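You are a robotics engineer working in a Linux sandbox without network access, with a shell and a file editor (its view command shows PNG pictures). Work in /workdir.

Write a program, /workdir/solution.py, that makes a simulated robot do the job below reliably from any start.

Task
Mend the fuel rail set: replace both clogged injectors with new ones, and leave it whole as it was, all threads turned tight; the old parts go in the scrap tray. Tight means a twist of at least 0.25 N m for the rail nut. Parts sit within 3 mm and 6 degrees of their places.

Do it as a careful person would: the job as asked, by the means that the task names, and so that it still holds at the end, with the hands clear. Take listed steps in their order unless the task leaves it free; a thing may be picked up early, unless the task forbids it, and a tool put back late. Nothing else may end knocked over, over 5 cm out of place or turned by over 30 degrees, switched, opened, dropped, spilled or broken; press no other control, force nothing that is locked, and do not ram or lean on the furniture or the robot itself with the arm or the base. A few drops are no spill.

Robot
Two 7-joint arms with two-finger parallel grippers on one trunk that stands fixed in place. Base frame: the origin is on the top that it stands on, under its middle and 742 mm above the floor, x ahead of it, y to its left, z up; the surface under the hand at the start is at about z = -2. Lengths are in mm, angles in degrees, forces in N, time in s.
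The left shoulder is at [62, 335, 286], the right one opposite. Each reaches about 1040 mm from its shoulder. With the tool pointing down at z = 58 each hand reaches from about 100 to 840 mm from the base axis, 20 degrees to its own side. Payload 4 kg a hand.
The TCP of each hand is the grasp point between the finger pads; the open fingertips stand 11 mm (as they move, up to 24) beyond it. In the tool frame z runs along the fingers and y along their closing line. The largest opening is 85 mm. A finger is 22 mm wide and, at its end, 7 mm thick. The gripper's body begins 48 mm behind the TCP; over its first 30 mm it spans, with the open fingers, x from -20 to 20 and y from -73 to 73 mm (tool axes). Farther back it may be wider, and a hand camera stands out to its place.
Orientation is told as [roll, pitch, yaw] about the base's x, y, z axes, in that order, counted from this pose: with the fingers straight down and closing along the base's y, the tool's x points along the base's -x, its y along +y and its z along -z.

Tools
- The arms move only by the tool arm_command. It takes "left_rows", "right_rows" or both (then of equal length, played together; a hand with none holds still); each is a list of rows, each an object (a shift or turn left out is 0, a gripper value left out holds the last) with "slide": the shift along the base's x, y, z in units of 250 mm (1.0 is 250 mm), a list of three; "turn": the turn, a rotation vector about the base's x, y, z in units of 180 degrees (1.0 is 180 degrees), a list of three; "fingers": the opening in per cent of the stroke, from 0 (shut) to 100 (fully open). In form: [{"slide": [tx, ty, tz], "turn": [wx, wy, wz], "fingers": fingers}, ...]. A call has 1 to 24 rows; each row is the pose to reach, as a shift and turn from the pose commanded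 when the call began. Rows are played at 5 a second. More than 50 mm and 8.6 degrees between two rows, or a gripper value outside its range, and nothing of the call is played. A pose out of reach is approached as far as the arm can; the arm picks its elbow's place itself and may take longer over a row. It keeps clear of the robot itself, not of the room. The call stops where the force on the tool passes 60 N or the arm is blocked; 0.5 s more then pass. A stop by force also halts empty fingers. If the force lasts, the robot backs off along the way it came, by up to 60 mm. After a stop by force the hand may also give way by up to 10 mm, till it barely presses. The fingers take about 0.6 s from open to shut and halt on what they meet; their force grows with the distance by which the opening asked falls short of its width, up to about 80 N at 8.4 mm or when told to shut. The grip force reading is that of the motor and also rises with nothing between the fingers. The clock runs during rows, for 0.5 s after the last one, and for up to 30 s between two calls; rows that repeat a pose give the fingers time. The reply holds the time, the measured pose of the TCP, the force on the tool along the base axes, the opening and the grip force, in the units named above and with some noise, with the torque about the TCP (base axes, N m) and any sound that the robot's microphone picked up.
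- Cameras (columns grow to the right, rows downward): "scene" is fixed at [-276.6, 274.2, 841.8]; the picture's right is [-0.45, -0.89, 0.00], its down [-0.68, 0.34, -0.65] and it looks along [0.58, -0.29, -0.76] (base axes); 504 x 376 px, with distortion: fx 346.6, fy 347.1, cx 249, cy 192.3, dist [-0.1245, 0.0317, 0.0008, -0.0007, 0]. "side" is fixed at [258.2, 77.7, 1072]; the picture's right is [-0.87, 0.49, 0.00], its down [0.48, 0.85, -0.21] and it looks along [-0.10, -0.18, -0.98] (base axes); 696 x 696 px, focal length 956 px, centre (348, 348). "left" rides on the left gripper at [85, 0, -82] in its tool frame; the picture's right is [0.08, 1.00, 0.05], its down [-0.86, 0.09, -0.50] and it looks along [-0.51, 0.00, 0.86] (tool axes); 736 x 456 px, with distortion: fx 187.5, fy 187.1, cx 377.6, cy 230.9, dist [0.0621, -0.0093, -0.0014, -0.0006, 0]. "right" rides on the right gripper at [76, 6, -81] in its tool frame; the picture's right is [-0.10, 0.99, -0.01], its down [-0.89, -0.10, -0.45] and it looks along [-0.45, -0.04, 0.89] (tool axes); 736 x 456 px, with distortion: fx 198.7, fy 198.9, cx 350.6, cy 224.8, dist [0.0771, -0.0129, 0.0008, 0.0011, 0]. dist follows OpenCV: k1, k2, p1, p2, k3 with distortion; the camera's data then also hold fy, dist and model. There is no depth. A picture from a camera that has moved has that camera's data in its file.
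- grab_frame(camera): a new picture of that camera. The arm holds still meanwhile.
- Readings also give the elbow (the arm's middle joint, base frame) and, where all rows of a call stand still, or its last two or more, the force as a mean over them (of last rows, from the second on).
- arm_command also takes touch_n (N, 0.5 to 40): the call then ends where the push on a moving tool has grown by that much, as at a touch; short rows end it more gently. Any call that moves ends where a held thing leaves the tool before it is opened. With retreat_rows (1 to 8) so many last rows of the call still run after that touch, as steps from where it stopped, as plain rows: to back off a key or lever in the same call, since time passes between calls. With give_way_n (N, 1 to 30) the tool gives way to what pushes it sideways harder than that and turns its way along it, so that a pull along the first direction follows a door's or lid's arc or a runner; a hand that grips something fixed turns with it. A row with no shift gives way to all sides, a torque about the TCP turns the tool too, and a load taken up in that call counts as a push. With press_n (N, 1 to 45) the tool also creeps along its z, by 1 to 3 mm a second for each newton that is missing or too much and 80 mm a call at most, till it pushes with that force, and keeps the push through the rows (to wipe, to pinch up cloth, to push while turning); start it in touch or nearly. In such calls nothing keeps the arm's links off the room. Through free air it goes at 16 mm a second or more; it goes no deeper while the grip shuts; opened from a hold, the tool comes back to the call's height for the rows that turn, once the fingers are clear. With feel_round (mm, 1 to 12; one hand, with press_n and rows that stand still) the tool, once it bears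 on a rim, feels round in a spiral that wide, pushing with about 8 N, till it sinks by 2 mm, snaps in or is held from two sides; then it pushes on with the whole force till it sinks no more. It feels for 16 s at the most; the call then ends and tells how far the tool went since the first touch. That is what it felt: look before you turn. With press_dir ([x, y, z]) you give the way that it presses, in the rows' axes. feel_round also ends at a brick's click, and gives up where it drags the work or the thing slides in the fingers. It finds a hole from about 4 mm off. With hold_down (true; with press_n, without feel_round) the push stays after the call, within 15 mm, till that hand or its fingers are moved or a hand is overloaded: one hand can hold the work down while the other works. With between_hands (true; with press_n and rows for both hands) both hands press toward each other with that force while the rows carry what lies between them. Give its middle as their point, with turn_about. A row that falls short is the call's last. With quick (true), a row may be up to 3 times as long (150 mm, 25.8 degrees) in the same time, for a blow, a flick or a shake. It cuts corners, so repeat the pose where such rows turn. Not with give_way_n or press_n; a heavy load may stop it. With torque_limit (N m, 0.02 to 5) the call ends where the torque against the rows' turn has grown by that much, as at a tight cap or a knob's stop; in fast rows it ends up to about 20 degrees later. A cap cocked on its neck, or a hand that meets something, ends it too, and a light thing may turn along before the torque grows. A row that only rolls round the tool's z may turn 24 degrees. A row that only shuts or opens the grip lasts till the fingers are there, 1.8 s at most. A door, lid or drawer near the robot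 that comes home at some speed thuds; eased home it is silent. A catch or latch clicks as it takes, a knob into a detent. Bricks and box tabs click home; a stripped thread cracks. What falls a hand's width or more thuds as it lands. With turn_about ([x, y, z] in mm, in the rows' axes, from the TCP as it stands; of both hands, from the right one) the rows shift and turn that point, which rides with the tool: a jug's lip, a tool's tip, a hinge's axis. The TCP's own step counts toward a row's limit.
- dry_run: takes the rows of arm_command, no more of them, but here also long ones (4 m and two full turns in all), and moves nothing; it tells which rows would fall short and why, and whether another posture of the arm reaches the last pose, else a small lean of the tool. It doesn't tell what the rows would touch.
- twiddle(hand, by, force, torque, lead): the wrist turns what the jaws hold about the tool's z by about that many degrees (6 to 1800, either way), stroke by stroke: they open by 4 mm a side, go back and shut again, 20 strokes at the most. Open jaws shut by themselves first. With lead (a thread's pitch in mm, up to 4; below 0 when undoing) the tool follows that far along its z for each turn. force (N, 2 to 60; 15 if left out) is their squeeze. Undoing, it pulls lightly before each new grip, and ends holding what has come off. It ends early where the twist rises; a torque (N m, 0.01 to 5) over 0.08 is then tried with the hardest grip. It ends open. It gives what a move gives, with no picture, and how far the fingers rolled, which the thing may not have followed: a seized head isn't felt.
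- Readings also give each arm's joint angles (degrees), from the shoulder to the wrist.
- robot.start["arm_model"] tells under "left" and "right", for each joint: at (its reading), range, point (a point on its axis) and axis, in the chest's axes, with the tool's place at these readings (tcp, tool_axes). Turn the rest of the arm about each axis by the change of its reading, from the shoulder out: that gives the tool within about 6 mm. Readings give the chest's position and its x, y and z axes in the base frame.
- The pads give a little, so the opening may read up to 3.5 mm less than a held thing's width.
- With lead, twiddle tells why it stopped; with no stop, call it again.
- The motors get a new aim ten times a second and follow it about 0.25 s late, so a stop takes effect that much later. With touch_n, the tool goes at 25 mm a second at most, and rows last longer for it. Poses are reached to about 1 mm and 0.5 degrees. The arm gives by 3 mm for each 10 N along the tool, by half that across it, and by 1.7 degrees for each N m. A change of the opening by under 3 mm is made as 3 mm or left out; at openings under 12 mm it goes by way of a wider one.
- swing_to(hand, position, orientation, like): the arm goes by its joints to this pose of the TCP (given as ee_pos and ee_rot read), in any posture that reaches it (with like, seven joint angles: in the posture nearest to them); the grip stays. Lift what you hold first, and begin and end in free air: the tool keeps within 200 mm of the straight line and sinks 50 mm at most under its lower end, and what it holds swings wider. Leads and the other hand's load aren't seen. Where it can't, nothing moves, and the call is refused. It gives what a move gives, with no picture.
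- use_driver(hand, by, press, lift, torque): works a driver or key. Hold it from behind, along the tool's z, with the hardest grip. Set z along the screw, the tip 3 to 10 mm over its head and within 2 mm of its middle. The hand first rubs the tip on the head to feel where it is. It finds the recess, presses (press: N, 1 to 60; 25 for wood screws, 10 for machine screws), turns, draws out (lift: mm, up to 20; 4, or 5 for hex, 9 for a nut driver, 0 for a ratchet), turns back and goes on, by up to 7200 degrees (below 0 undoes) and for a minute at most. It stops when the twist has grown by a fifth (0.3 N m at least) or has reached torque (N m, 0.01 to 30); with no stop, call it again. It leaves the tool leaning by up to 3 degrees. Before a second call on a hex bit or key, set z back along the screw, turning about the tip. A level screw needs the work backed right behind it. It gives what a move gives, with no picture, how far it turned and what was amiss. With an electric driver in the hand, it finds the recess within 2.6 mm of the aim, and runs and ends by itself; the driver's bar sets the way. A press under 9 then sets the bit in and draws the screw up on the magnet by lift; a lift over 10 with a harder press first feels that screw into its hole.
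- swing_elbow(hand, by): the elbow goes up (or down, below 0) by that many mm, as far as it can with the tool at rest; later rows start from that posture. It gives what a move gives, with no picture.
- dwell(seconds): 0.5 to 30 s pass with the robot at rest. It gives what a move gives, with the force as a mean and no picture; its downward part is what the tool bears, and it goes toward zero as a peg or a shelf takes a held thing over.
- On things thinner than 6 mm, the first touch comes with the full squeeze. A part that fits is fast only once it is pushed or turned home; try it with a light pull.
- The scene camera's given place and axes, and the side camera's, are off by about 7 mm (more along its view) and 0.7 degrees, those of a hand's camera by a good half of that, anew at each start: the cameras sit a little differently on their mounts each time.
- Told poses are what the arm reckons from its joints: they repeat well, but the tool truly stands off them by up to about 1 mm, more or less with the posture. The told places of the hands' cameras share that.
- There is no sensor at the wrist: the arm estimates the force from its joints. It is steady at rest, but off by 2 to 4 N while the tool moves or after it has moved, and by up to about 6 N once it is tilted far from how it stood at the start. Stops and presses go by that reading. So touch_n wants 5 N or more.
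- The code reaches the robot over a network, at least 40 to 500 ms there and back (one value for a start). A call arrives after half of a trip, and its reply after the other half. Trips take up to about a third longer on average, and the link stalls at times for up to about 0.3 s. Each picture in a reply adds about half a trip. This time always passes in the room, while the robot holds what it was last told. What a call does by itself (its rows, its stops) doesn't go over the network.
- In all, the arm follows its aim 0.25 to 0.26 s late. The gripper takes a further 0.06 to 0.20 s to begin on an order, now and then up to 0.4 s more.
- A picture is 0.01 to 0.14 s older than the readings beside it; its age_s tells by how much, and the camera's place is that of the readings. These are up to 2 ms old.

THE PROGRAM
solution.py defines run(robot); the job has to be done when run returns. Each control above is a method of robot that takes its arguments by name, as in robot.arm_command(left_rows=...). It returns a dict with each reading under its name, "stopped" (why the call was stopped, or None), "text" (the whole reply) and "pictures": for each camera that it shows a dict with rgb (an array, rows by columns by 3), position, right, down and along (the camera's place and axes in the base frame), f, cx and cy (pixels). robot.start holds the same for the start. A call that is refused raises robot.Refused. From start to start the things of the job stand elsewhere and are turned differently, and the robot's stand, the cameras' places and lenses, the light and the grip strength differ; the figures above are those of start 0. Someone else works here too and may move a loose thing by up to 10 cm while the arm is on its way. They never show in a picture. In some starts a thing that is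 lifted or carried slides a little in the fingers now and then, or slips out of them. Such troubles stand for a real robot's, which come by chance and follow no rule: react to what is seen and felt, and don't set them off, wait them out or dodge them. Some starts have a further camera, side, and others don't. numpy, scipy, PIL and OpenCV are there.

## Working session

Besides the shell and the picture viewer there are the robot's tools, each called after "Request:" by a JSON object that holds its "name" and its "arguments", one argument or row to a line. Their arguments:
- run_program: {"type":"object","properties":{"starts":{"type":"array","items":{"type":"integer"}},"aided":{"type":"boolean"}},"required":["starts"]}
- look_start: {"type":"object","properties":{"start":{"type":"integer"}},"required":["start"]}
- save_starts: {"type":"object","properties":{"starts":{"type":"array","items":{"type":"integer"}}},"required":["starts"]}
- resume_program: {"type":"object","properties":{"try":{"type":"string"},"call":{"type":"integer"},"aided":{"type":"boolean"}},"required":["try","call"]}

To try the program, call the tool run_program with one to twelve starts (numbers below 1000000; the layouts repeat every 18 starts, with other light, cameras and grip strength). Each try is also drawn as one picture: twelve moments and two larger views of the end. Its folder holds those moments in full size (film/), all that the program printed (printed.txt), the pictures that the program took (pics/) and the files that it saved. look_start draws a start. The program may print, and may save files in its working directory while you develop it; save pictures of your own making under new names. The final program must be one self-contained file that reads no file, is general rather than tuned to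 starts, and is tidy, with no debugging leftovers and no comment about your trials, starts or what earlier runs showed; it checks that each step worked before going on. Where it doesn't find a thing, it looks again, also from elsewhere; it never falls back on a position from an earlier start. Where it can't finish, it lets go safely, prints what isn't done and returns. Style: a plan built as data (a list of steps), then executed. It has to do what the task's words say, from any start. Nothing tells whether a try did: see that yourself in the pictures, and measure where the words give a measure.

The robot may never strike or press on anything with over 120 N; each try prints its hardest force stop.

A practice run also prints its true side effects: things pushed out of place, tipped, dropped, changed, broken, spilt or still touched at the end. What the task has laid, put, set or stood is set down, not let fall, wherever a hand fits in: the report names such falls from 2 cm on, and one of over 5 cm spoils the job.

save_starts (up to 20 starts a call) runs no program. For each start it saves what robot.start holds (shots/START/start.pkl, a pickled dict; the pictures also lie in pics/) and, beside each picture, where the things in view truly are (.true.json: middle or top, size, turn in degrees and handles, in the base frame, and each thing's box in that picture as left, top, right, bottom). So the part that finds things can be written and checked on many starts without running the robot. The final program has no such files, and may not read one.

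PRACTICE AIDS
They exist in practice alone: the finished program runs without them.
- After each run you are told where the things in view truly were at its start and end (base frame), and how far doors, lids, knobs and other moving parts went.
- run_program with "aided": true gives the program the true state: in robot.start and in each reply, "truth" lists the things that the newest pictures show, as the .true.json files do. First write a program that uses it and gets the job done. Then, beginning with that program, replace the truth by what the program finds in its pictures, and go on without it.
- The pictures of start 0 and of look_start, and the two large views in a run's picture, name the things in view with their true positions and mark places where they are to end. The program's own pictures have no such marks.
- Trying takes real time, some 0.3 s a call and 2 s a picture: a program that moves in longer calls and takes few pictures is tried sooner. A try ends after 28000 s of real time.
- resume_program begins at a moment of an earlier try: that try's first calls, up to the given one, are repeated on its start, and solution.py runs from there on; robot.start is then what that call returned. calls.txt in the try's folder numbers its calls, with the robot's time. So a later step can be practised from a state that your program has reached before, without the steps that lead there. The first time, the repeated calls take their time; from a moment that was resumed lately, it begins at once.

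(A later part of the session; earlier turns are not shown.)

Request:
{"name": "run_program", "arguments": {
  "starts": [54,55,56,57,58,59,60,61,62,63],
  "aided": true
}}

```text
start 54: the program ran to its end; ended at 2058 s after 1032 calls; force stops 0; side effects: inj old was dropped, not set down; clogged injector was let fall 16 cm into its place; picture: runs/024_start54/film.png
truly, at the start (base frame, mm): fuel rail middle [235.0, -24.0, 115.0], turned -80.0 degrees; port injector middle [214.0, 76.0, 72.0], turned -80.0 degrees; port injector middle [225.0, 9.0, 72.0], turned -80.0 degrees; port injector middle [275.0, 149.0, 9.0], turned 42.0 degrees; port injector middle [33.0, 201.0, 7.0], turned -107.0 degrees; rail nut middle [210.0, 124.0, 133.0], turned -71.0 degrees; rail nut middle [261.0, -173.0, 132.0], turned -149.0 degrees; clogged injector middle [236.0, -59.0, 72.0], turned -80.0 degrees; clogged injector middle [248.0, -127.0, 72.0], turned -80.0 degrees; scrap tray inside top [292.0, -315.0, 2.0], turned 113.0 degrees; leaflet middle [484.0, 116.0, 128.0], turned -84.0 degrees; scrap tray middle [292.0, -315.0, 16.0], turned -67.0 degrees; leaflet middle [822.0, 104.0, 128.0], turned 83.0 degrees
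truly, at the end (base frame, mm): fuel rail middle [235.0, -24.0, 115.0], turned -80.0 degrees; port injector middle [214.0, 76.0, 72.0], turned -80.0 degrees; port injector middle [225.0, 9.0, 72.0], turned -80.0 degrees; port injector middle [248.0, -127.0, 72.0], turned -82.0 degrees; port injector middle [236.0, -59.0, 72.0], turned -81.0 degrees; rail nut middle [495.0, -274.0, 5.0], turned 87.0 degrees; clogged injector middle [230.0, -309.0, 19.0], turned -163.0 degrees; clogged injector middle [284.0, -292.0, 11.0], turned 125.0 degrees; scrap tray inside top [293.0, -320.0, 2.0], turned 113.0 degrees; scrap tray middle [293.0, -320.0, 16.0], turned -67.0 degrees
Trouble in the step 'scrap the first clogged injector': the injector slipped out of the left hand.
Trouble in the step 'scrap the second clogged injector': the injector slipped out of the right hand.
Trouble in the step 'fit the second new injector': the injector slipped out of the right hand.
Trouble in the step 'put the rail back': the rail slipped out of the right hand.
Trouble in the step 'screw the first rail nut on tight': the nut slipped out of the left hand.
Trouble in the step 'screw the first rail nut on tight': the nut is nowhere to be seen.
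Trouble in the step 'screw the first rail nut on tight': the nut is nowhere to be seen.
Trouble in the step 'screw the first rail nut on tight': the fingers did not shut on the nut.
Trouble in the step 'screw the first rail nut on tight': the fingers did not shut on the nut.
Trouble in the step 'screw the first rail nut on tight': the fingers did not shut on the nut.
Trouble in the step 'screw the first rail nut on tight': the fingers did not shut on the nut.
Trouble in the step 'screw the first rail nut on tight': the fingers did not shut on the nut.
Not done: screw the first rail nut on tight; screw the second rail nut on tight.

start 55: the program ran to its end; ended at 1742 s after 747 calls; force stops 0; side effects: inj old was dropped, not set down; clogged injector was let fall 6 cm into its place; picture: runs/024_start55/film.png
truly, at the start (base frame, mm): fuel rail middle [214.0, 83.0, 107.0], turned -84.0 degrees; port injector middle [148.0, 158.0, 1.0], turned -114.0 degrees; port injector middle [206.0, 117.0, 63.0], turned -84.0 degrees; port injector middle [294.0, 261.0, -1.0], turned 98.0 degrees; port injector middle [221.0, -19.0, 63.0], turned -84.0 degrees; rail nut middle [197.0, 232.0, 125.0], turned -16.0 degrees; rail nut middle [231.0, -66.0, 123.0], turned 34.0 degrees; clogged injector middle [198.0, 185.0, 63.0], turned -84.0 degrees; clogged injector middle [213.0, 49.0, 63.0], turned -84.0 degrees; scrap tray inside top [255.0, -200.0, -6.0], turned 111.0 degrees; leaflet middle [501.0, 135.0, 121.0], turned -74.0 degrees; scrap tray middle [255.0, -200.0, 8.0], turned -69.0 degrees
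truly, at the end (base frame, mm): fuel rail middle [214.0, 83.0, 107.0], turned -84.0 degrees; port injector middle [198.0, 185.0, 63.0], turned -82.0 degrees; port injector middle [206.0, 117.0, 63.0], turned -84.0 degrees; port injector middle [213.0, 49.0, 63.0], turned -85.0 degrees; port injector middle [221.0, -19.0, 63.0], turned -84.0 degrees; rail nut middle [197.0, 232.0, 122.0], turned 96.0 degrees; rail nut middle [231.0, -66.0, 122.0], turned -135.0 degrees; clogged injector middle [257.0, -185.0, 3.0], turned 68.0 degrees; clogged injector middle [229.0, -236.0, 3.0], turned 58.0 degrees; scrap tray inside top [255.0, -200.0, -6.0], turned 111.0 degrees
Trouble in the step 'scrap the first clogged injector': the injector slipped out of the right hand.
Trouble in the step 'fit the second new injector': the injector slipped out of the left hand.
The fuel rail set is mended.

start 56: the program ran to its end; ended at 1451 s after 746 calls; force stops 0; side effects: inj old was dropped, not set down; clogged injector was let fall 6 cm into its place; picture: runs/024_start56/film.png
truly, at the start (base frame, mm): fuel rail middle [277.0, 90.0, 110.0], turned -103.0 degrees; port injector middle [295.0, 189.0, 68.0], turned -103.0 degrees; port injector middle [280.0, 124.0, 68.0], turned -103.0 degrees; port injector middle [425.0, 419.0, 5.0], turned 80.0 degrees; port injector middle [342.0, 392.0, 6.0], turned 39.0 degrees; rail nut middle [310.0, 233.0, 127.0], turned 19.0 degrees; rail nut middle [243.0, -54.0, 126.0], turned -103.0 degrees; clogged injector middle [265.0, 58.0, 68.0], turned -103.0 degrees; clogged injector middle [249.0, -7.0, 68.0], turned -103.0 degrees; scrap tray inside top [219.0, -198.0, 0.0], turned 94.0 degrees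; leaflet middle [539.0, 126.0, 137.0], turned -98.0 degrees; scrap tray middle [219.0, -198.0, 13.0], turned -86.0 degrees
truly, at the end (base frame, mm): fuel rail middle [276.0, 90.0, 110.0], turned -103.0 degrees; port injector middle [295.0, 189.0, 68.0], turned -103.0 degrees; port injector middle [280.0, 124.0, 68.0], turned -103.0 degrees; port injector middle [264.0, 58.0, 68.0], turned -102.0 degrees; port injector middle [249.0, -7.0, 68.0], turned -103.0 degrees; rail nut middle [310.0, 233.0, 126.0], turned -125.0 degrees; rail nut middle [243.0, -54.0, 126.0], turned -18.0 degrees; clogged injector middle [247.0, -153.0, 9.0], turned 98.0 degrees; clogged injector middle [228.0, -230.0, 9.0], turned 98.0 degrees; scrap tray inside top [219.0, -198.0, 0.0], turned 94.0 degrees
Trouble in the step 'take off the first rail nut': the nut slipped out of the left hand.
Trouble in the step 'scrap the first clogged injector': the injector slipped out of the left hand.
Trouble in the step 'fit the second new injector': the injector slipped out of the left hand.
Trouble in the step 'put the rail back': the rail slipped out of the left hand.
Trouble in the step 'put the rail back': the rail slipped out of the left hand.
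Trouble in the step 'screw the first rail nut on tight': the nut slipped out of the left hand.
The fuel rail set is mended.

start 57: the program ran to its end; ended at 1446 s after 734 calls; force stops 0; side effects: inj old was dropped, not set down; clogged injector was let fall 10 cm into its place; picture: runs/024_start57/film.png
truly, at the start (base frame, mm): fuel rail middle [279.0, 81.0, 125.0], turned -81.0 degrees; port injector middle [199.0, 425.0, 4.0], turned 126.0 degrees; port injector middle [267.0, 118.0, 77.0], turned -81.0 degrees; port injector middle [184.0, 56.0, 6.0], turned -36.0 degrees; port injector middle [293.0, -34.0, 77.0], turned -81.0 degrees; rail nut middle [251.0, 247.0, 143.0], turned -81.0 degrees; rail nut middle [307.0, -86.0, 143.0], turned -81.0 degrees; clogged injector middle [280.0, 42.0, 77.0], turned -81.0 degrees; clogged injector middle [255.0, 194.0, 77.0], turned -81.0 degrees; scrap tray inside top [326.0, -189.0, -1.0], turned 98.0 degrees; scrap tray middle [326.0, -189.0, 14.0], turned -82.0 degrees; leaflet middle [515.0, 225.0, 129.0], turned -82.0 degrees
truly, at the end (base frame, mm): fuel rail middle [279.0, 81.0, 125.0], turned -81.0 degrees; port injector middle [255.0, 194.0, 77.0], turned -80.0 degrees; port injector middle [267.0, 118.0, 77.0], turned -81.0 degrees; port injector middle [280.0, 42.0, 77.0], turned -80.0 degrees; port injector middle [293.0, -34.0, 77.0], turned -81.0 degrees; rail nut middle [251.0, 247.0, 143.0], turned 23.0 degrees; rail nut middle [307.0, -86.0, 143.0], turned -18.0 degrees; clogged injector middle [329.0, -190.0, 33.0], turned -5.0 degrees; clogged injector middle [297.0, -187.0, 9.0], turned 152.0 degrees; scrap tray inside top [326.0, -190.0, -1.0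], turned 98.0 degrees
Trouble in the step 'take off the second rail nut': the nut slipped out of the right hand.
Trouble in the step 'scrap the second clogged injector': the injector slipped out of the left hand.
Trouble in the step 'fit the second new injector': the injector slipped out of the right hand.
Trouble in the step 'screw the second rail nut on tight': the nut slipped out of the right hand.
The fuel rail set is mended.

start 58: the program ran to its end; ended at 499 s after 206 calls; force stops 0; side effects: none; picture: runs/024_start58/film.png
truly, at the start (base frame, mm): fuel rail middle [218.0, 64.0, 112.0], turned -80.0 degrees; port injector middle [83.0, 145.0, 7.0], turned 3.0 degrees; port injector middle [208.0, 97.0, 70.0], turned -80.0 degrees; port injector middle [219.0, 31.0, 70.0], turned -80.0 degrees; port injector middle [102.0, 230.0, 10.0], turned 154.0 degrees; rail nut middle [193.0, 209.0, 128.0], turned -80.0 degrees; rail nut middle [242.0, -80.0, 129.0], turned 126.0 degrees; clogged injector middle [197.0, 162.0, 70.0], turned -80.0 degrees; clogged injector middle [230.0, -35.0, 70.0], turned -80.0 degrees; scrap tray inside top [272.0, -199.0, 3.0], turned 87.0 degrees; leaflet middle [493.0, 42.0, 125.0], turned -74.0 degrees; scrap tray middle [272.0, -199.0, 17.0], turned -93.0 degrees
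truly, at the end (base frame, mm): fuel rail middle [218.0, 64.0, 112.0], turned -80.0 degrees; port injector middle [83.0, 145.0, 7.0], turned 3.0 degrees; port injector middle [208.0, 97.0, 70.0], turned -80.0 degrees; port injector middle [219.0, 31.0, 70.0], turned -80.0 degrees; port injector middle [102.0, 230.0, 10.0], turned 154.0 degrees; rail nut middle [298.0, -60.0, 6.0], turned -162.0 degrees; rail nut middle [242.0, -80.0, 129.0], turned 126.0 degrees; clogged injector middle [197.0, 162.0, 70.0], turned -80.0 degrees; clogged injector middle [230.0, -35.0, 70.0], turned -80.0 degrees; scrap tray inside top [272.0, -199.0, 3.0], turned 87.0 degrees
Trouble in the step 'take off the first rail nut': the nut slipped out of the right hand.
Trouble in the step 'take off the first rail nut': there is no pose with room enough.
Trouble in the step 'take off the first rail nut': there is no pose with room enough.
Trouble in the step 'take off the first rail nut': there is no pose with room enough.
Trouble in the step 'take off the first rail nut': there is no pose with room enough.
Trouble in the step 'take off the first rail nut': there is no pose with room enough.
Trouble in the step 'take off the first rail nut': there is no pose with room enough.
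Trouble in the step 'take off the first rail nut': there is no pose with room enough.
Not done: take off the first rail nut; take off the second rail nut; take off the rail; scrap the first clogged injector; scrap the second clogged injector; fit the first new injector; fit the second new injector; put the rail back; screw the first rail nut on tight; screw the second rail nut on tight.

start 59: the program ran to its end; ended at 777 s after 335 calls; force stops 0; side effects: none; picture: runs/024_start59/film.png
truly, at the start (base frame, mm): fuel rail middle [284.0, 93.0, 110.0], turned -90.0 degrees; port injector middle [199.0, 6.0, 5.0], turned -137.0 degrees; port injector middle [279.0, 127.0, 68.0], turned -90.0 degrees; port injector middle [280.0, 60.0, 68.0], turned -90.0 degrees; port injector middle [199.0, 400.0, 5.0], turned 60.0 degrees; rail nut middle [284.0, 240.0, 125.0], turned -90.0 degrees; rail nut middle [284.0, -53.0, 127.0], turned -80.0 degrees; clogged injector middle [279.0, 194.0, 68.0], turned -90.0 degrees; clogged injector middle [280.0, -7.0, 68.0], turned -90.0 degrees; scrap tray inside top [292.0, -177.0, 1.0], turned 100.0 degrees; scrap tray middle [292.0, -177.0, 15.0], turned -80.0 degrees; leaflet middle [568.0, 124.0, 124.0], turned -100.0 degrees
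truly, at the end (base frame, mm): fuel rail middle [284.0, 93.0, 110.0], turned -90.0 degrees; port injector middle [199.0, 6.0, 5.0], turned -137.0 degrees; port injector middle [279.0, 127.0, 68.0], turned -90.0 degrees; port injector middle [280.0, 60.0, 68.0], turned -90.0 degrees; port injector middle [199.0, 400.0, 5.0], turned 60.0 degrees; rail nut middle [446.0, 426.0, 3.0], turned 95.0 degrees; rail nut middle [109.0, 259.0, 3.0], turned 143.0 degrees; clogged injector middle [279.0, 194.0, 68.0], turned -90.0 degrees; clogged injector middle [280.0, -7.0, 68.0], turned -90.0 degrees; scrap tray inside top [292.0, -177.0, 1.0], turned 100.0 degrees
Trouble in the step 'take off the first rail nut': the nut slipped out of the left hand.
Trouble in the step 'take off the second rail nut': the nut slipped out of the right hand.
Trouble in the step 'take off the second rail nut': the nut is no longer where it was.
Trouble in the step 'take off the second rail nut': the nut is no longer where it was.
Trouble in the step 'take off the second rail nut': the nut is no longer where it was.
Trouble in the step 'take off the second rail nut': the nut is no longer where it was.
Trouble in the step 'take off the second rail nut': the nut is no longer where it was.
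Trouble in the step 'take off the second rail nut': the nut is no longer where it was.
Trouble in the step 'take off the second rail nut': the fingers did not shut on the nut.
Not done: take off the second rail nut; take off the rail; scrap the first clogged injector; scrap the second clogged injector; fit the first new injector; fit the second new injector; put the rail back; screw the first rail nut on tight; screw the second rail nut on tight.

start 60: the program ran to its end; ended at 1302 s after 656 calls; force stops 0; side effects: inj old was dropped, not set down; clogged injector was let fall 10 cm into its place; picture: runs/024_start60/film.png
truly, at the start (base frame, mm): fuel rail middle [274.0, 70.0, 116.0], turned -83.0 degrees; port injector middle [88.0, 174.0, 3.0], turned -41.0 degrees; port injector middle [167.0, 49.0, 2.0], turned -43.0 degrees; port injector middle [274.0, 33.0, 70.0], turned -83.0 degrees; port injector middle [283.0, -39.0, 70.0], turned -83.0 degrees; rail nut middle [255.0, 228.0, 133.0], turned 71.0 degrees; rail nut middle [294.0, -88.0, 135.0], turned 139.0 degrees; clogged injector middle [265.0, 105.0, 70.0], turned -83.0 degrees; clogged injector middle [256.0, 177.0, 70.0], turned -83.0 degrees; scrap tray inside top [319.0, -214.0, -3.0], turned 89.0 degrees; leaflet middle [545.0, 180.0, 129.0], turned -83.0 degrees; scrap tray middle [319.0, -214.0, 11.0], turned -91.0 degrees
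truly, at the end (base frame, mm): fuel rail middle [274.0, 69.0, 116.0], turned -83.0 degrees; port injector middle [265.0, 105.0, 70.0], turned -84.0 degrees; port injector middle [256.0, 177.0, 70.0], turned -86.0 degrees; port injector middle [274.0, 33.0, 70.0], turned -83.0 degrees; port injector middle [283.0, -39.0, 70.0], turned -83.0 degrees; rail nut middle [255.0, 228.0, 133.0], turned 29.0 degrees; rail nut middle [294.0, -88.0, 133.0], turned -31.0 degrees; clogged injector middle [346.0, -190.0, 29.0], turned -115.0 degrees; clogged injector middle [279.0, -175.0, 6.0], turned 139.0 degrees; scrap tray inside top [319.0, -214.0, -3.0], turned 89.0 degrees
Trouble in the step 'take off the second rail nut': the nut slipped out of the right hand.
Trouble in the step 'scrap the second clogged injector': the injector slipped out of the left hand.
Trouble in the step 'screw the first rail nut on tight': the nut slipped out of the left hand.
The fuel rail set is mended.

start 61: the program ran to its end; ended at 412 s after 177 calls; force stops 0; side effects: inj nut was dropped, not set down; picture: runs/024_start61/film.png
truly, at the start (base frame, mm): fuel rail middle [266.0, 42.0, 108.0], turned -78.0 degrees; port injector middle [346.0, 344.0, 3.0], turned -165.0 degrees; port injector middle [254.0, 74.0, 66.0], turned -78.0 degrees; port injector middle [185.0, 173.0, 7.0], turned -153.0 degrees; port injector middle [283.0, -57.0, 66.0], turned -78.0 degrees; rail nut middle [234.0, 186.0, 124.0], turned -78.0 degrees; rail nut middle [298.0, -102.0, 127.0], turned 47.0 degrees; clogged injector middle [269.0, 8.0, 66.0], turned -78.0 degrees; clogged injector middle [240.0, 139.0, 66.0], turned -78.0 degrees; scrap tray inside top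 [311.0, -264.0, -2.0], turned 88.0 degrees; leaflet middle [498.0, 63.0, 120.0], turned -73.0 degrees; scrap tray middle [311.0, -264.0, 12.0], turned -92.0 degrees
truly, at the end (base frame, mm): 
Trouble in the step 'take off the first rail nut': the nut slipped out of the left hand.
Trouble in the step 'take off the first rail nut': the nut did not come down on the table.
Trouble in the step 'take off the first rail nut': the nut did not come down on the table.
Trouble in the step 'take off the first rail nut': the nut did not come down on the table.
Trouble in the step 'take off the first rail nut': the nut did not come down on the table.
Trouble in the step 'take off the first rail nut': the nut did not come down on the table.
Trouble in the step 'take off the first rail nut': the nut did not come down on the table.
Trouble in the step 'take off the first rail nut': the nut did not come down on the table.
Trouble in the step 'bring the hands clear': the nut slipped out of the right hand.
Not done: take off the first rail nut; take off the second rail nut; take off the rail; scrap the first clogged injector; scrap the second clogged injector; fit the first new injector; fit the second new injector; put the rail back; screw the first rail nut on tight; screw the second rail nut on tight.

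start 62: the program ran to its end; ended at 1908 s after 822 calls; force stops 0; side effects: inj old was dropped, not set down; clogged injector was let fall 7 cm into its place; picture: runs/024_start62/film.png
truly, at the start (base frame, mm): fuel rail middle [306.0, -95.0, 109.0], turned -90.0 degrees; port injector middle [301.0, 6.0, 66.0], turned -90.0 degrees; port injector middle [301.0, -61.0, 66.0], turned -90.0 degrees; port injector middle [282.0, 106.0, 3.0], turned 132.0 degrees; port injector middle [312.0, 272.0, 3.0], turned -71.0 degrees; rail nut middle [305.0, 52.0, 126.0], turned -16.0 degrees; rail nut middle [307.0, -242.0, 124.0], turned -90.0 degrees; clogged injector middle [301.0, -129.0, 66.0], turned -90.0 degrees; clogged injector middle [302.0, -196.0, 66.0], turned -90.0 degrees; scrap tray inside top [294.0, -371.0, -2.0], turned 88.0 degrees; scrap tray middle [294.0, -371.0, 11.0], turned -92.0 degrees; leaflet middle [577.0, -152.0, 137.0], turned -88.0 degrees
truly, at the end (base frame, mm): fuel rail middle [306.0, -95.0, 108.0], turned -90.0 degrees; port injector middle [301.0, 6.0, 66.0], turned -90.0 degrees; port injector middle [301.0, -61.0, 66.0], turned -90.0 degrees; port injector middle [302.0, -196.0, 66.0], turned -88.0 degrees; port injector middle [301.0, -129.0, 66.0], turned -90.0 degrees; rail nut middle [305.0, 52.0, 124.0], turned 134.0 degrees; rail nut middle [307.0, -242.0, 124.0], turned -10.0 degrees; clogged injector middle [293.0, -378.0, 7.0], turned 15.0 degrees; clogged injector middle [248.0, -351.0, 7.0], turned -148.0 degrees; scrap tray inside top [294.0, -371.0, -2.0], turned 88.0 degrees; scrap tray middle [294.0, -371.0, 11.0], turned -92.0 degrees
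Trouble in the step 'take off the second rail nut': the nut slipped out of the right hand.
Trouble in the step 'scrap the second clogged injector': the injector slipped out of the right hand.
Trouble in the step 'fit the second new injector': the injector slipped out of the right hand.
Trouble in the step 'screw the first rail nut on tight': the nut slipped out of the left hand.
The fuel rail set is mended.

start 63: the program ran to its end; ended at 529 s after 244 calls; force stops 0; side effects: inj nut is still touched; picture: runs/024_start63/film.png
truly, at the start (base frame, mm): fuel rail middle [235.0, 112.0, 108.0], turned -95.0 degrees; port injector middle [153.0, 315.0, 1.0], turned -80.0 degrees; port injector middle [233.0, 146.0, 65.0], turned -95.0 degrees; port injector middle [415.0, 294.0, 1.0], turned -53.0 degrees; port injector middle [221.0, 11.0, 65.0], turned -95.0 degrees; rail nut middle [248.0, 260.0, 123.0], turned -95.0 degrees; rail nut middle [222.0, -36.0, 125.0], turned -95.0 degrees; clogged injector middle [227.0, 79.0, 65.0], turned -95.0 degrees; clogged injector middle [239.0, 213.0, 65.0], turned -95.0 degrees; scrap tray inside top [192.0, -180.0, -3.0], turned 91.0 degrees; leaflet middle [496.0, 4.0, 129.0], turned -106.0 degrees
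truly, at the end (base frame, mm): fuel rail middle [235.0, 112.0, 108.0], turned -95.0 degrees; port injector middle [153.0, 315.0, 1.0], turned -80.0 degrees; port injector middle [233.0, 146.0, 65.0], turned -95.0 degrees; port injector middle [415.0, 294.0, 1.0], turned -53.0 degrees; port injector middle [221.0, 11.0, 65.0], turned -95.0 degrees; rail nut middle [495.0, -375.0, 484.0], turned -4.0 degrees; rail nut middle [222.0, -36.0, 125.0], turned -95.0 degrees; clogged injector middle [227.0, 79.0, 65.0], turned -95.0 degrees; clogged injector middle [239.0, 213.0, 65.0], turned -95.0 degrees; scrap tray inside top [192.0, -180.0, -3.0], turned 91.0 degrees
Trouble in the step 'take off the first rail nut': the nut slipped out of the right hand.
Trouble in the step 'take off the first rail nut': there is no pose with room enough.
Trouble in the step 'take off the first rail nut': there is no pose with room enough.
Trouble in the step 'take off the first rail nut': there is no pose with room enough.
Trouble in the step 'take off the first rail nut': there is no pose with room enough.
Trouble in the step 'take off the first rail nut': there is no pose with room enough.
Trouble in the step 'take off the first rail nut': there is no pose with room enough.
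Trouble in the step 'take off the first rail nut': there is no pose with room enough.
Trouble in the step 'bring the hands clear': there is no pose with room enough.
Trouble in the step 'bring the hands clear': there is no pose with room enough.
Trouble in the step 'bring the hands clear': there is no pose with room enough.
Trouble in the step 'bring the hands clear': there is no pose with room enough.
Trouble in the step 'bring the hands clear': there is no pose with room enough.
Trouble in the step 'bring the hands clear': there is no pose with room enough.
Trouble in the step 'bring the hands clear': there is no pose with room enough.
Trouble in the step 'bring the hands clear': there is no pose with room enough.
Not done: take off the first rail nut; take off the second rail nut; take off the rail; scrap the first clogged injector; scrap the second clogged injector; fit the first new injector; fit the second new injector; put the rail back; screw the first rail nut on tight; screw the second rail nut on tight.
```

```bash
cd /workdir/dev && ls && wc -l src/*.py && cat mk.sh lg.sh e22.py && ls /workdir/runs | tail -15
```

```text
ba.py
base.py
cal0.py
common.py
dbg.py
e1.py
e10.py
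e11.py
e12.py
e13.py
e2.py
e20.py
e21.py
e22.py
e3.py
e4.py
e5.py
e6.py
e7.py
e8.py
e9.py
ed.py
kin0.py
lay.py
lg.sh
lib.py
m0.py
m1.py
mall.sh
mk.sh
mock.py
mock_extra.py
mont.py
par.sh
src
src_017
src_018
st.py
t1.py
t10.py
t11.py
t12.py
t13.py
t14.py
t15.py
t16.py
t2.py
t3.py
t4.py
t5.py
t6.py
t7.py
t8.py
t9.py
truth.py
view.py
   168 src/a_geometry.py
    68 src/b_robot_model.py
   278 src/c_views.py
    46 src/d_parts.py
   342 src/e_hands.py
   306 src/f_things.py
   224 src/g_bench.py
   314 src/h_worker.py
   331 src/i_steps.py
  2077 total
#!/bin/bash
# mk.sh [experiment.py] : builds solution.py with instrumentation
cd /workdir/dev; (for f in src/[a-z]*.py; do cat $f; echo; echo; done; cat dbg.py $@) > ../solution.py; python3 -c "compile(open('/workdir/solution.py').read(),'s','exec')"; date
#!/bin/bash
# lg.sh run from to : compact log lines between call numbers
awk -v a=$2 -v b=$3 '{n=substr($2,2)+0} n>=a && n<=b' /workdir/runs/$1/log.txt | sed 's/  */ /g; s/\[ /[/g; s/ \]/]/g; s/cpu.*//; s/stopped: //; s/^ *[0-9.]* //' | ( [ -z "$Q" ] && sed 's/ q \[[^]]*\]//' || cat ) | cut -c1-${W:-170}
# practice: drop the load on purpose now and then
_rng = np.random.default_rng(1); _D = dict(n={}, seeded=False)
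_cmd = Hand.command
def _dropping(self, rows, **k):
    if not _D['seeded']: globals()['_rng'] = np.random.default_rng(int(abs(self.pose.at).sum() * 10)); _D['seeded'] = True
    if self.held and _s._getframe(2).f_code.co_name == 'travel' and len(rows) > 6 and _rng.random() < _P[self.held.name] and _D['n'].get(_S['tag'], 0) < 1:
        _D['n'][_S['tag']] = 1; n = int(_rng.integers(1, len(rows) - 1)); rows = [dict(r) for r in rows[:n + 1]]
        rows[n - 1]['fingers'] = (self.gap + 8) / .85; rows += [dict(rows[-1], fingers=0.0)] + [dict(rows[-1])] * 2
        log('DROP', self.held.name); rows = rows[:24]
    return _cmd(self, rows, **k)
Hand.command = _dropping
_P = dict(nut=.6, injector=.25, rail=.2)
023_start46
023_start47
023_start48
023_start51
023_start52
024_start54
024_start55
024_start56
024_start57
024_start58
024_start59
024_start60
024_start61
024_start62
024_start63
```

```bash
cd /workdir/dev && cat src/h_worker.py
```

```text
# ---------------------------------------------------------------- looking, taking and putting down

SURVEY = [((280, 130, 380), 75), ((260, 130, 380), -165), ((280, 480, 380), 90)]
WIDER_SURVEY = [((200, 60, 300), 170), ((420, 330, 400), 0), ((150, 560, 300), -10), ((330, 0, 420), 0)]
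UNSEEN_SPACE = [box((130, 900), (-450, 450), (-10, 160)), box((380, 900), (-450, 450), (-10, 310))]
CLOSE_LOOKS, FAR_LOOKS = (75, 120, 170, 230), (210, 270, 330)
MEETING_PLACES = [(280, 0, 290), (330, 0, 380), (230, 0, 330), (400, 0, 450),
                  (150, 0, 330), (170, 0, 270), (160, 70, 310), (160, -70, 310)]
PLAY = 12.0
DETOUR = 5.0
GIVING_HAND = Solid(gripper_parts(20 + PLAY) + WRIST_PARTS)


def cheapest(options, room_of, least, ample=15.0):
    """The choice with the lowest cost among pairs (cost, choice), where a lack of room adds to the cost."""
    lowest, best = np.inf, None
    for cost, choice in sorted(options, key=lambda option: option[0]):
        if cost >= lowest:
            break
        room = room_of(choice)
        cost += 4 * max(0.0, (ample - room) / (ample - least)) ** 2
        if room >= least and cost < lowest:
            lowest, best = cost, choice
    if best is None:
        raise NoRoom("there is no pose with room enough")
    return best


def taking_facings(thing, taker, grip):
    """The costs of the facings with which a hand can take a thing out of the other one's grip, and bring it home."""
    return {facing: cost + strain(taker.side, thing.top_grasp(facing, thing.home).tool) for facing, cost in thing.facings.items()
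            if GIVING_HAND.clearance(thing.top_grasp(facing, grip).tool(hand_points(OPEN / 2)), 12) >= 12}


class Worker:
    """Both hands at the bench."""

    def __init__(self, robot):
        readings = dict(robot.start)
        self.hands = [Hand(robot, name, readings) for name in ("left", "right")]
        self.first_views = [self.past_robot(hand, hand.view(robot.start["pictures"][hand.name])) for hand in self.hands]
        self.bench, self.tried = None, []
        self.troubles = Trouble, robot.Refused, ValueError

    def other(self, hand):
        return self.hands[hand is self.hands[0]]

    def holder_of(self, thing):
        return next((hand for hand in self.hands if hand.held is thing), None)

    def surroundings(self, *leave_out):
        held = [hand.held for hand in self.hands]
        return STAND_PARTS + (self.bench.parts([*held, *leave_out]) if self.bench else UNSEEN_SPACE)

    def travel(self, hand, goal, gap=None):
        table = box((-300, 1200), (-1200, 1200), (-99, self.bench.table if self.bench else 0))
        obstacles = Solid(self.surroundings() + self.other(hand).parts() + [table])
        hand.travel(goal, obstacles, gap)
        if hand.is_wound_up() and not hand.held:
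            hand.travel(hand.rest, obstacles)
            hand.unwind()
            hand.travel(goal, obstacles)

    def send_to_rest(self, hand):
        if not hand.is_at(hand.rest, 10):
            self.travel(hand, hand.rest)

    def go(self, hand, goal, gap=None):
        """Brings a hand to a pose, with the other one out of the way."""
        self.send_to_rest(self.other(hand))
        self.travel(hand, goal, gap)

    def choose(self, options, leave_out=(), least=2.0, ample=15.0):
        """The best of options (cost, hand, tool poses, opening, ...) without its cost. Those tried before count as worse."""
        solids = {hand: Solid(self.surroundings(*leave_out) + self.other(hand).parts(self.other(hand).rest))
                  for hand in self.hands}
        gauge = functools.cache(lambda hand, gap: hand.gauge(solids[hand], gap))

        def cost_of(cost, hand, poses):
            tried = sum(user is hand and norm(pose.at - poses[0].at) < 10 and abs(pose.axes - poses[0].axes).max() < 0.2
                        for user, pose in self.tried)
            return cost + max(strain(hand.side, pose) for pose in poses) + tried

        def room_of(choice):
            hand, poses, gap = choice[:3]
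            points = hand_points(round(gap))
            over_table = min((pose(points)[:, 2] + 20 * (points[:, 2] > -20)).min() for pose in poses) - self.bench.table - 10
            return min(*map(gauge(hand, gap), poses), np.inf if over_table > 0 else -np.inf)

        choice = cheapest([(cost_of(*option[:3]), option[1:]) for option in options], room_of, least, ample)
        self.tried.append((choice[0], choice[1][0]))
        return choice

    def past_robot(self, hand, view):
        return view.without(STAND_PARTS + hand.arm_parts() + hand.pose.place(hand.load) + self.other(hand).parts())

    def look(self, hand, thing=None):
        """A view without the robot and, if a thing is looked for, without what could be taken for it."""
        view = self.past_robot(hand, hand.look())
        return view.without(self.bench.lookalikes(thing)) if thing else view

    def survey(self, spots):
        views = []
        for hand, (place, facing) in itertools.product(self.hands, spots):
            self.go(hand, from_above(np.multiply(place, (1, hand.side, 1)), facing * hand.side), OPEN)
            views.append(self.look(hand))
        return views

    def look_at(self, place, distances, hands, thing=None, count=2):
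        """Views of a place from different sides."""
        views, blockers = [], Solid(self.surroundings(thing))
        poses = [(distance / 100 + norm(tilt) / 25, from_above(place, facing).turned(tilt).backed(distance))
                 for facing in range(0, 360, 30) for distance in distances
                 for tilt in [ORIGIN] + [25 * turn(Z * way) @ X for way in range(0, 360, 90)]]
        for _ in range(count):
            options = []
            for hand, (cost, pose) in itertools.product(hands, poses):
                eye = pose(hand.mount.at)
                if all(angle_between(eye - place, view.camera.at - place) > 28 for view in views):
                    cost += 3 * (blockers.clearance(np.linspace(place + 12 * Z, eye, 30)) < 2)
                    cost += hand.reach_to(place) / 600 + norm(hand.aim.way_to(pose)[1]) / 500
                    options.append((cost, hand, [pose], hand.gap if hand.held else OPEN))
            hand, (pose,), gap = self.choose(options, least=10, ample=45)
            self.go(hand, pose, gap)
            views.append(self.look(hand, thing))
            hands = [hand]
        return views

    def locate(self, thing):
        """Finds a thing anew, round its last known place or else all over the table, and returns views that show it."""
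        table = self.bench.table
        below = np.array([*thing.middle()[:2], table + 12])
        spots = sorted(box((160, 440), (-450, -150, 150, 450), below[2:]), key=lambda spot: norm(spot - below))
        for place, distances in [(thing.middle(), CLOSE_LOOKS)] * (not thing.lost) + [(spot, FAR_LOOKS) for spot in (below, *spots)]:
            with contextlib.suppress(NoRoom):
                for _ in range(3):
                    views = self.look_at(place, distances, self.hands, thing)
                    pose, match = thing.find(views, place, distances[0] + 50, table)
                    if match < FAINT_MATCH:
                        break
                    if match > GOOD_MATCH and distances == CLOSE_LOOKS and norm(thing.middle(pose) - place) < 35:
                        thing.seen_at(pose)
                        return views
                    place, distances = thing.middle(pose), CLOSE_LOOKS
        raise Trouble(f"the {thing.name} is nowhere to be seen")

    def close_on(self, hand, thing, grasp):
        """Goes the last way to a grasp and shuts the fingers."""
        hand.settle(grasp.tool.backed(20))
        if hand.feel(grasp.tool.at - hand.aim.at):
            if norm(hand.pose.at - grasp.tool.at) > 4:
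                raise Trouble(f"the fingers met something on their way to the {thing.name}")
            hand.settle(hand.pose.backed(1.5))
        hand.set_gap(0)
        if not -3.5 < hand.gap - grasp.width < 8:
            raise Trouble(f"the fingers did not shut on the {thing.name}")

    def lift(self, hand, thing, grasp, distance=30):
        """Draws a gripped thing straight up."""
        hand.take(thing, grasp)
        if thing.mounted:
            thing.mounted, thing.taker, thing.home = False, hand, thing.home or hand.pose @ hand.grip
        goal = hand.aim.moved(distance * Z)
        hand.shift(distance * Z, 2)
        if not hand.is_at(goal, 5):
            hand.shift((hand.pose.at - hand.aim.at) * Z)
            thing.mounted = norm(hand.leave().pose.at - thing.home.at) < 10
            raise Trouble(f"the {thing.name} does not come up")

    def pick_up(self, thing, cost_of=lambda hand, hold, grip: 0.0):
        """Takes a loose thing by the best grasp, with cost_of added, and returns the hand."""
        views = self.locate(thing)

        def choose(keep=None):
            options = []
            for hand, grasp in itertools.product(self.hands, thing.grasps(self.bench.table)):
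                poses = [grasp.tool.backed(distance) for distance in (0, 20, 40)]
                cost = grasp.cost + cost_of(hand, grasp.hold, grasp.tool.inverse() @ thing.pose)
                options.append((cost - (hand is keep and hand.is_at(poses[-1], 10)), hand, poses, grasp.width + PLAY, grasp))
            return self.choose(options, [thing], least=-1, ample=8)

        hand, poses, gap, grasp = choose()
        self.go(hand, poses[-1], gap)
        views.append(self.look(hand, thing))
        pose, match = thing.fit(views, thing.pose)
        if min(match, thing.fit(views[-1:], pose)[1]) < FAINT_MATCH:
            raise Trouble(f"the {thing.name} is no longer where it was")
        thing.seen_at(pose)
        self.tried.pop()
        hand, poses, gap, grasp = choose(hand)
        if not hand.is_at(poses[-1], 10) or abs(hand.gap - gap) > 3:
            self.go(hand, poses[-1], gap)
        self.close_on(hand, thing, grasp)
        self.lift(hand, thing, grasp)
        return hand

    def fetch(self, thing):
        """Gets a thing into a hand that holds it by its top and can bring it home, and returns that hand."""
        def cost_of(hand, hold, grip):
            if hold == "top":
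                costs = [strain(hand.side, home @ grip.inverse()) + (thing.taker is self.other(hand)) for home in thing.homes()]
            else:
                costs = taking_facings(thing, self.other(hand), grip).values() if hold == "side" else []
            return min([DETOUR, *costs])

        for _ in range(6):
            hand = self.holder_of(thing) or self.pick_up(thing, cost_of)
            if cost_of(hand, hand.grasp.hold, hand.grip) >= DETOUR:
                self.park(hand, [thing.taker] if thing.taker else self.hands)
            elif hand.grasp.hold == "side":
                return self.hand_over(hand, self.other(hand))
            else:
                return hand
        raise Trouble(f"no hand can bring the {thing.name} to its place")

    def let_go(self, hand):
        """Opens the fingers and draws back."""
        if hand.held:
            hand.leave()
        hand.set_gap(min(hand.gap + PLAY, OPEN))
        hand.move(hand.aim.backed(35), 12)

    def park(self, hand, reachers):
        """Sets the held thing down, best where these hands can reach it and after a short way over bare table."""
        thing, options = hand.held, []
        tool = Pose(ORIGIN, tilted(hand.aim.axes, 180) if hand.grasp.laying is None else hand.grasp.laying)
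        tool = tool.moved(-thing.middle(tool @ hand.grip) * (1, 1, 0) - tool(np.vstack(hand.load))[:, 2].min() * Z)
        footprint, room_at = wireframe([tool(np.vstack(hand.load))], 30), self.bench.free_room([thing])
        for place in box(range(120, 640, 25), range(-575, 576, 25), (self.bench.table,)):
            if room_at(place[None]) > 35 and 250 < hand.reach_to(place) < 700:
                way = norm(place - hand.aim.at) * (1 + 2 * np.mean(room_at(np.linspace(hand.aim.at, place)) < 5))
                missed = sum(not 250 < user.reach_to(place) < 660 for user in reachers)
                for yaw in range(0, 360, 15 if thing is self.bench.rail else 45):
                    room = room_at(upright(place, yaw)(footprint)).min()
                    if room > 15:
                        cost = (way + abs(wrap(yaw))) / 400 + max(0, 3 - room / 20) ** 2 + 2 * DETOUR * missed
                        options.append((cost, hand, [upright(place, yaw) @ tool], hand.gap + PLAY))
        tool = self.choose(options, least=10, ample=40)[1][0]
        self.go(hand, tool.moved(22 * Z))
        hand.check_grip()
        if not hand.feel(-34 * Z):
            raise Trouble(f"the {thing.name} did not come down on the table")
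        self.let_go(hand)

    def lower_home(self, hand, above, slack, offsets, force=TOUCH):
        """Brings the held thing home and lowers it to within slack of its height; where it lands higher, tries beside."""
        thing, options = hand.held, []
        for home in thing.homes():
            tool = hand.tool_for_load(home).moved((above + 10) * Z)
            options.append((abs(joints_for(hand.side, tool)[6]) / 200, hand, [tool], hand.gap + PLAY, home))
        _, (hover,), _, home = self.choose(options, least=-3, ample=3)
        self.go(hand, hover)
        for dx, dy, yaw in offsets:
            if not hand.check_grip():
                raise Trouble(f"the {thing.name} has turned in the fingers")
            tool = hand.tool_for_load(home)
            hand.settle(tool.nudged((dx, dy, 0, 0, 0, yaw)).moved(above * Z))
            hand.feel(-(above + 8) * Z, force)
            if hand.pose.at[2] < tool.at[2] + slack:
                return
            hand.shift((tool.at[2] + above - hand.pose.at[2]) * Z)
        raise Trouble(f"the {thing.name} does not go into its place")

    def meeting_poses(self, giver, taker):
        """Where one hand holds out its thing, where the other takes it by its top, and with which facing."""
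        thing, options, room_at = giver.held, [], self.bench.free_room([giver.held])
        facings = taking_facings(thing, taker, giver.grip)
        facings = {facing: cost for facing, cost in facings.items() if cost < min(facings.values()) + 1}
        for place, toward, rise, roll in itertools.product(np.array(MEETING_PLACES, float), (70, 90, 110, 130),
                                                           (15, 35, 55, 75), range(0, 360, 20)):
            axis = turn(Z * toward * taker.side) @ turn(Y * -rise) @ X
            pose = Pose(place, axes_from(axis, Z) @ turn(Z * roll))
            giving = giver.tool_for_load(pose)
            cost = strain(giver.side, giving) + (room_at(place[None])[0] < 30)
            if cost < 3:
                for facing, extra in facings.items():
                    taking = thing.top_grasp(facing, pose).tool
                    options.append((cost + extra + strain(taker.side, taking), (giving, taking, facing)))
        room = {hand: hand.gauge(Solid(self.surroundings()), OPEN / 2) for hand in self.hands}
        return cheapest(options, lambda choice: min(room[giver](choice[0]), room[taker](choice[1])), 25, 50)

    def hand_over(self, giver, taker):
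        """Passes a thing that is held by its side to a hand that takes it by its top."""
        thing = giver.held
        giving, taking, facing = self.meeting_poses(giver, taker)
        self.go(giver, giving)
        self.travel(taker, taking.backed(30), thing.top_width + 2 * PLAY)
        views, expected = [self.look_between(hand) for hand in (taker, giver)], giver.pose @ giver.grip
        fits = [thing.fit(views, expected.moved(4 * way)) for way in (ORIGIN, X, -X, Y, -Y, Z, -Z)]
        thing.pose, match = max(fits, key=lambda fit: fit[1])
        if match < FAINT_MATCH - 0.1:
            self.park(giver, self.hands)
            raise Trouble(f"the {thing.name} did not lie in the hand as expected")
        giver.grip, grasp = giver.pose.inverse() @ thing.pose, thing.top_grasp(facing)
        self.close_on(taker, thing, grasp)
        taker.take(thing, grasp)
        self.let_go(giver)
        views = [self.look_between(hand) for hand in (taker, giver)]
        taker.know_grip(thing.fit_in_hand([view.seen_from(taker.pose) for view in views], taker.grip), views[0])
        return taker

    def look_between(self, hand):
        other = self.other(hand)
        return hand.look().without(other.pose.place(gripper_parts(other.gap)))

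    def draw_back(self):
        """Takes the hands away from whatever they were at. An empty one lets go first; a load is to be gripped anew."""
        for hand in sorted(self.hands, key=lambda hand: bool(hand.held)):
            if not hand.is_at(hand.rest, 10):
                if hand.held:
                    hand.grasp.hold = "awkward"
                else:
                    hand.set_gap(min(hand.gap + PLAY / 2, OPEN))
                hand.shift(30 * (Z if hand.held else -hand.aim.axes[:, 2]), 6)
```

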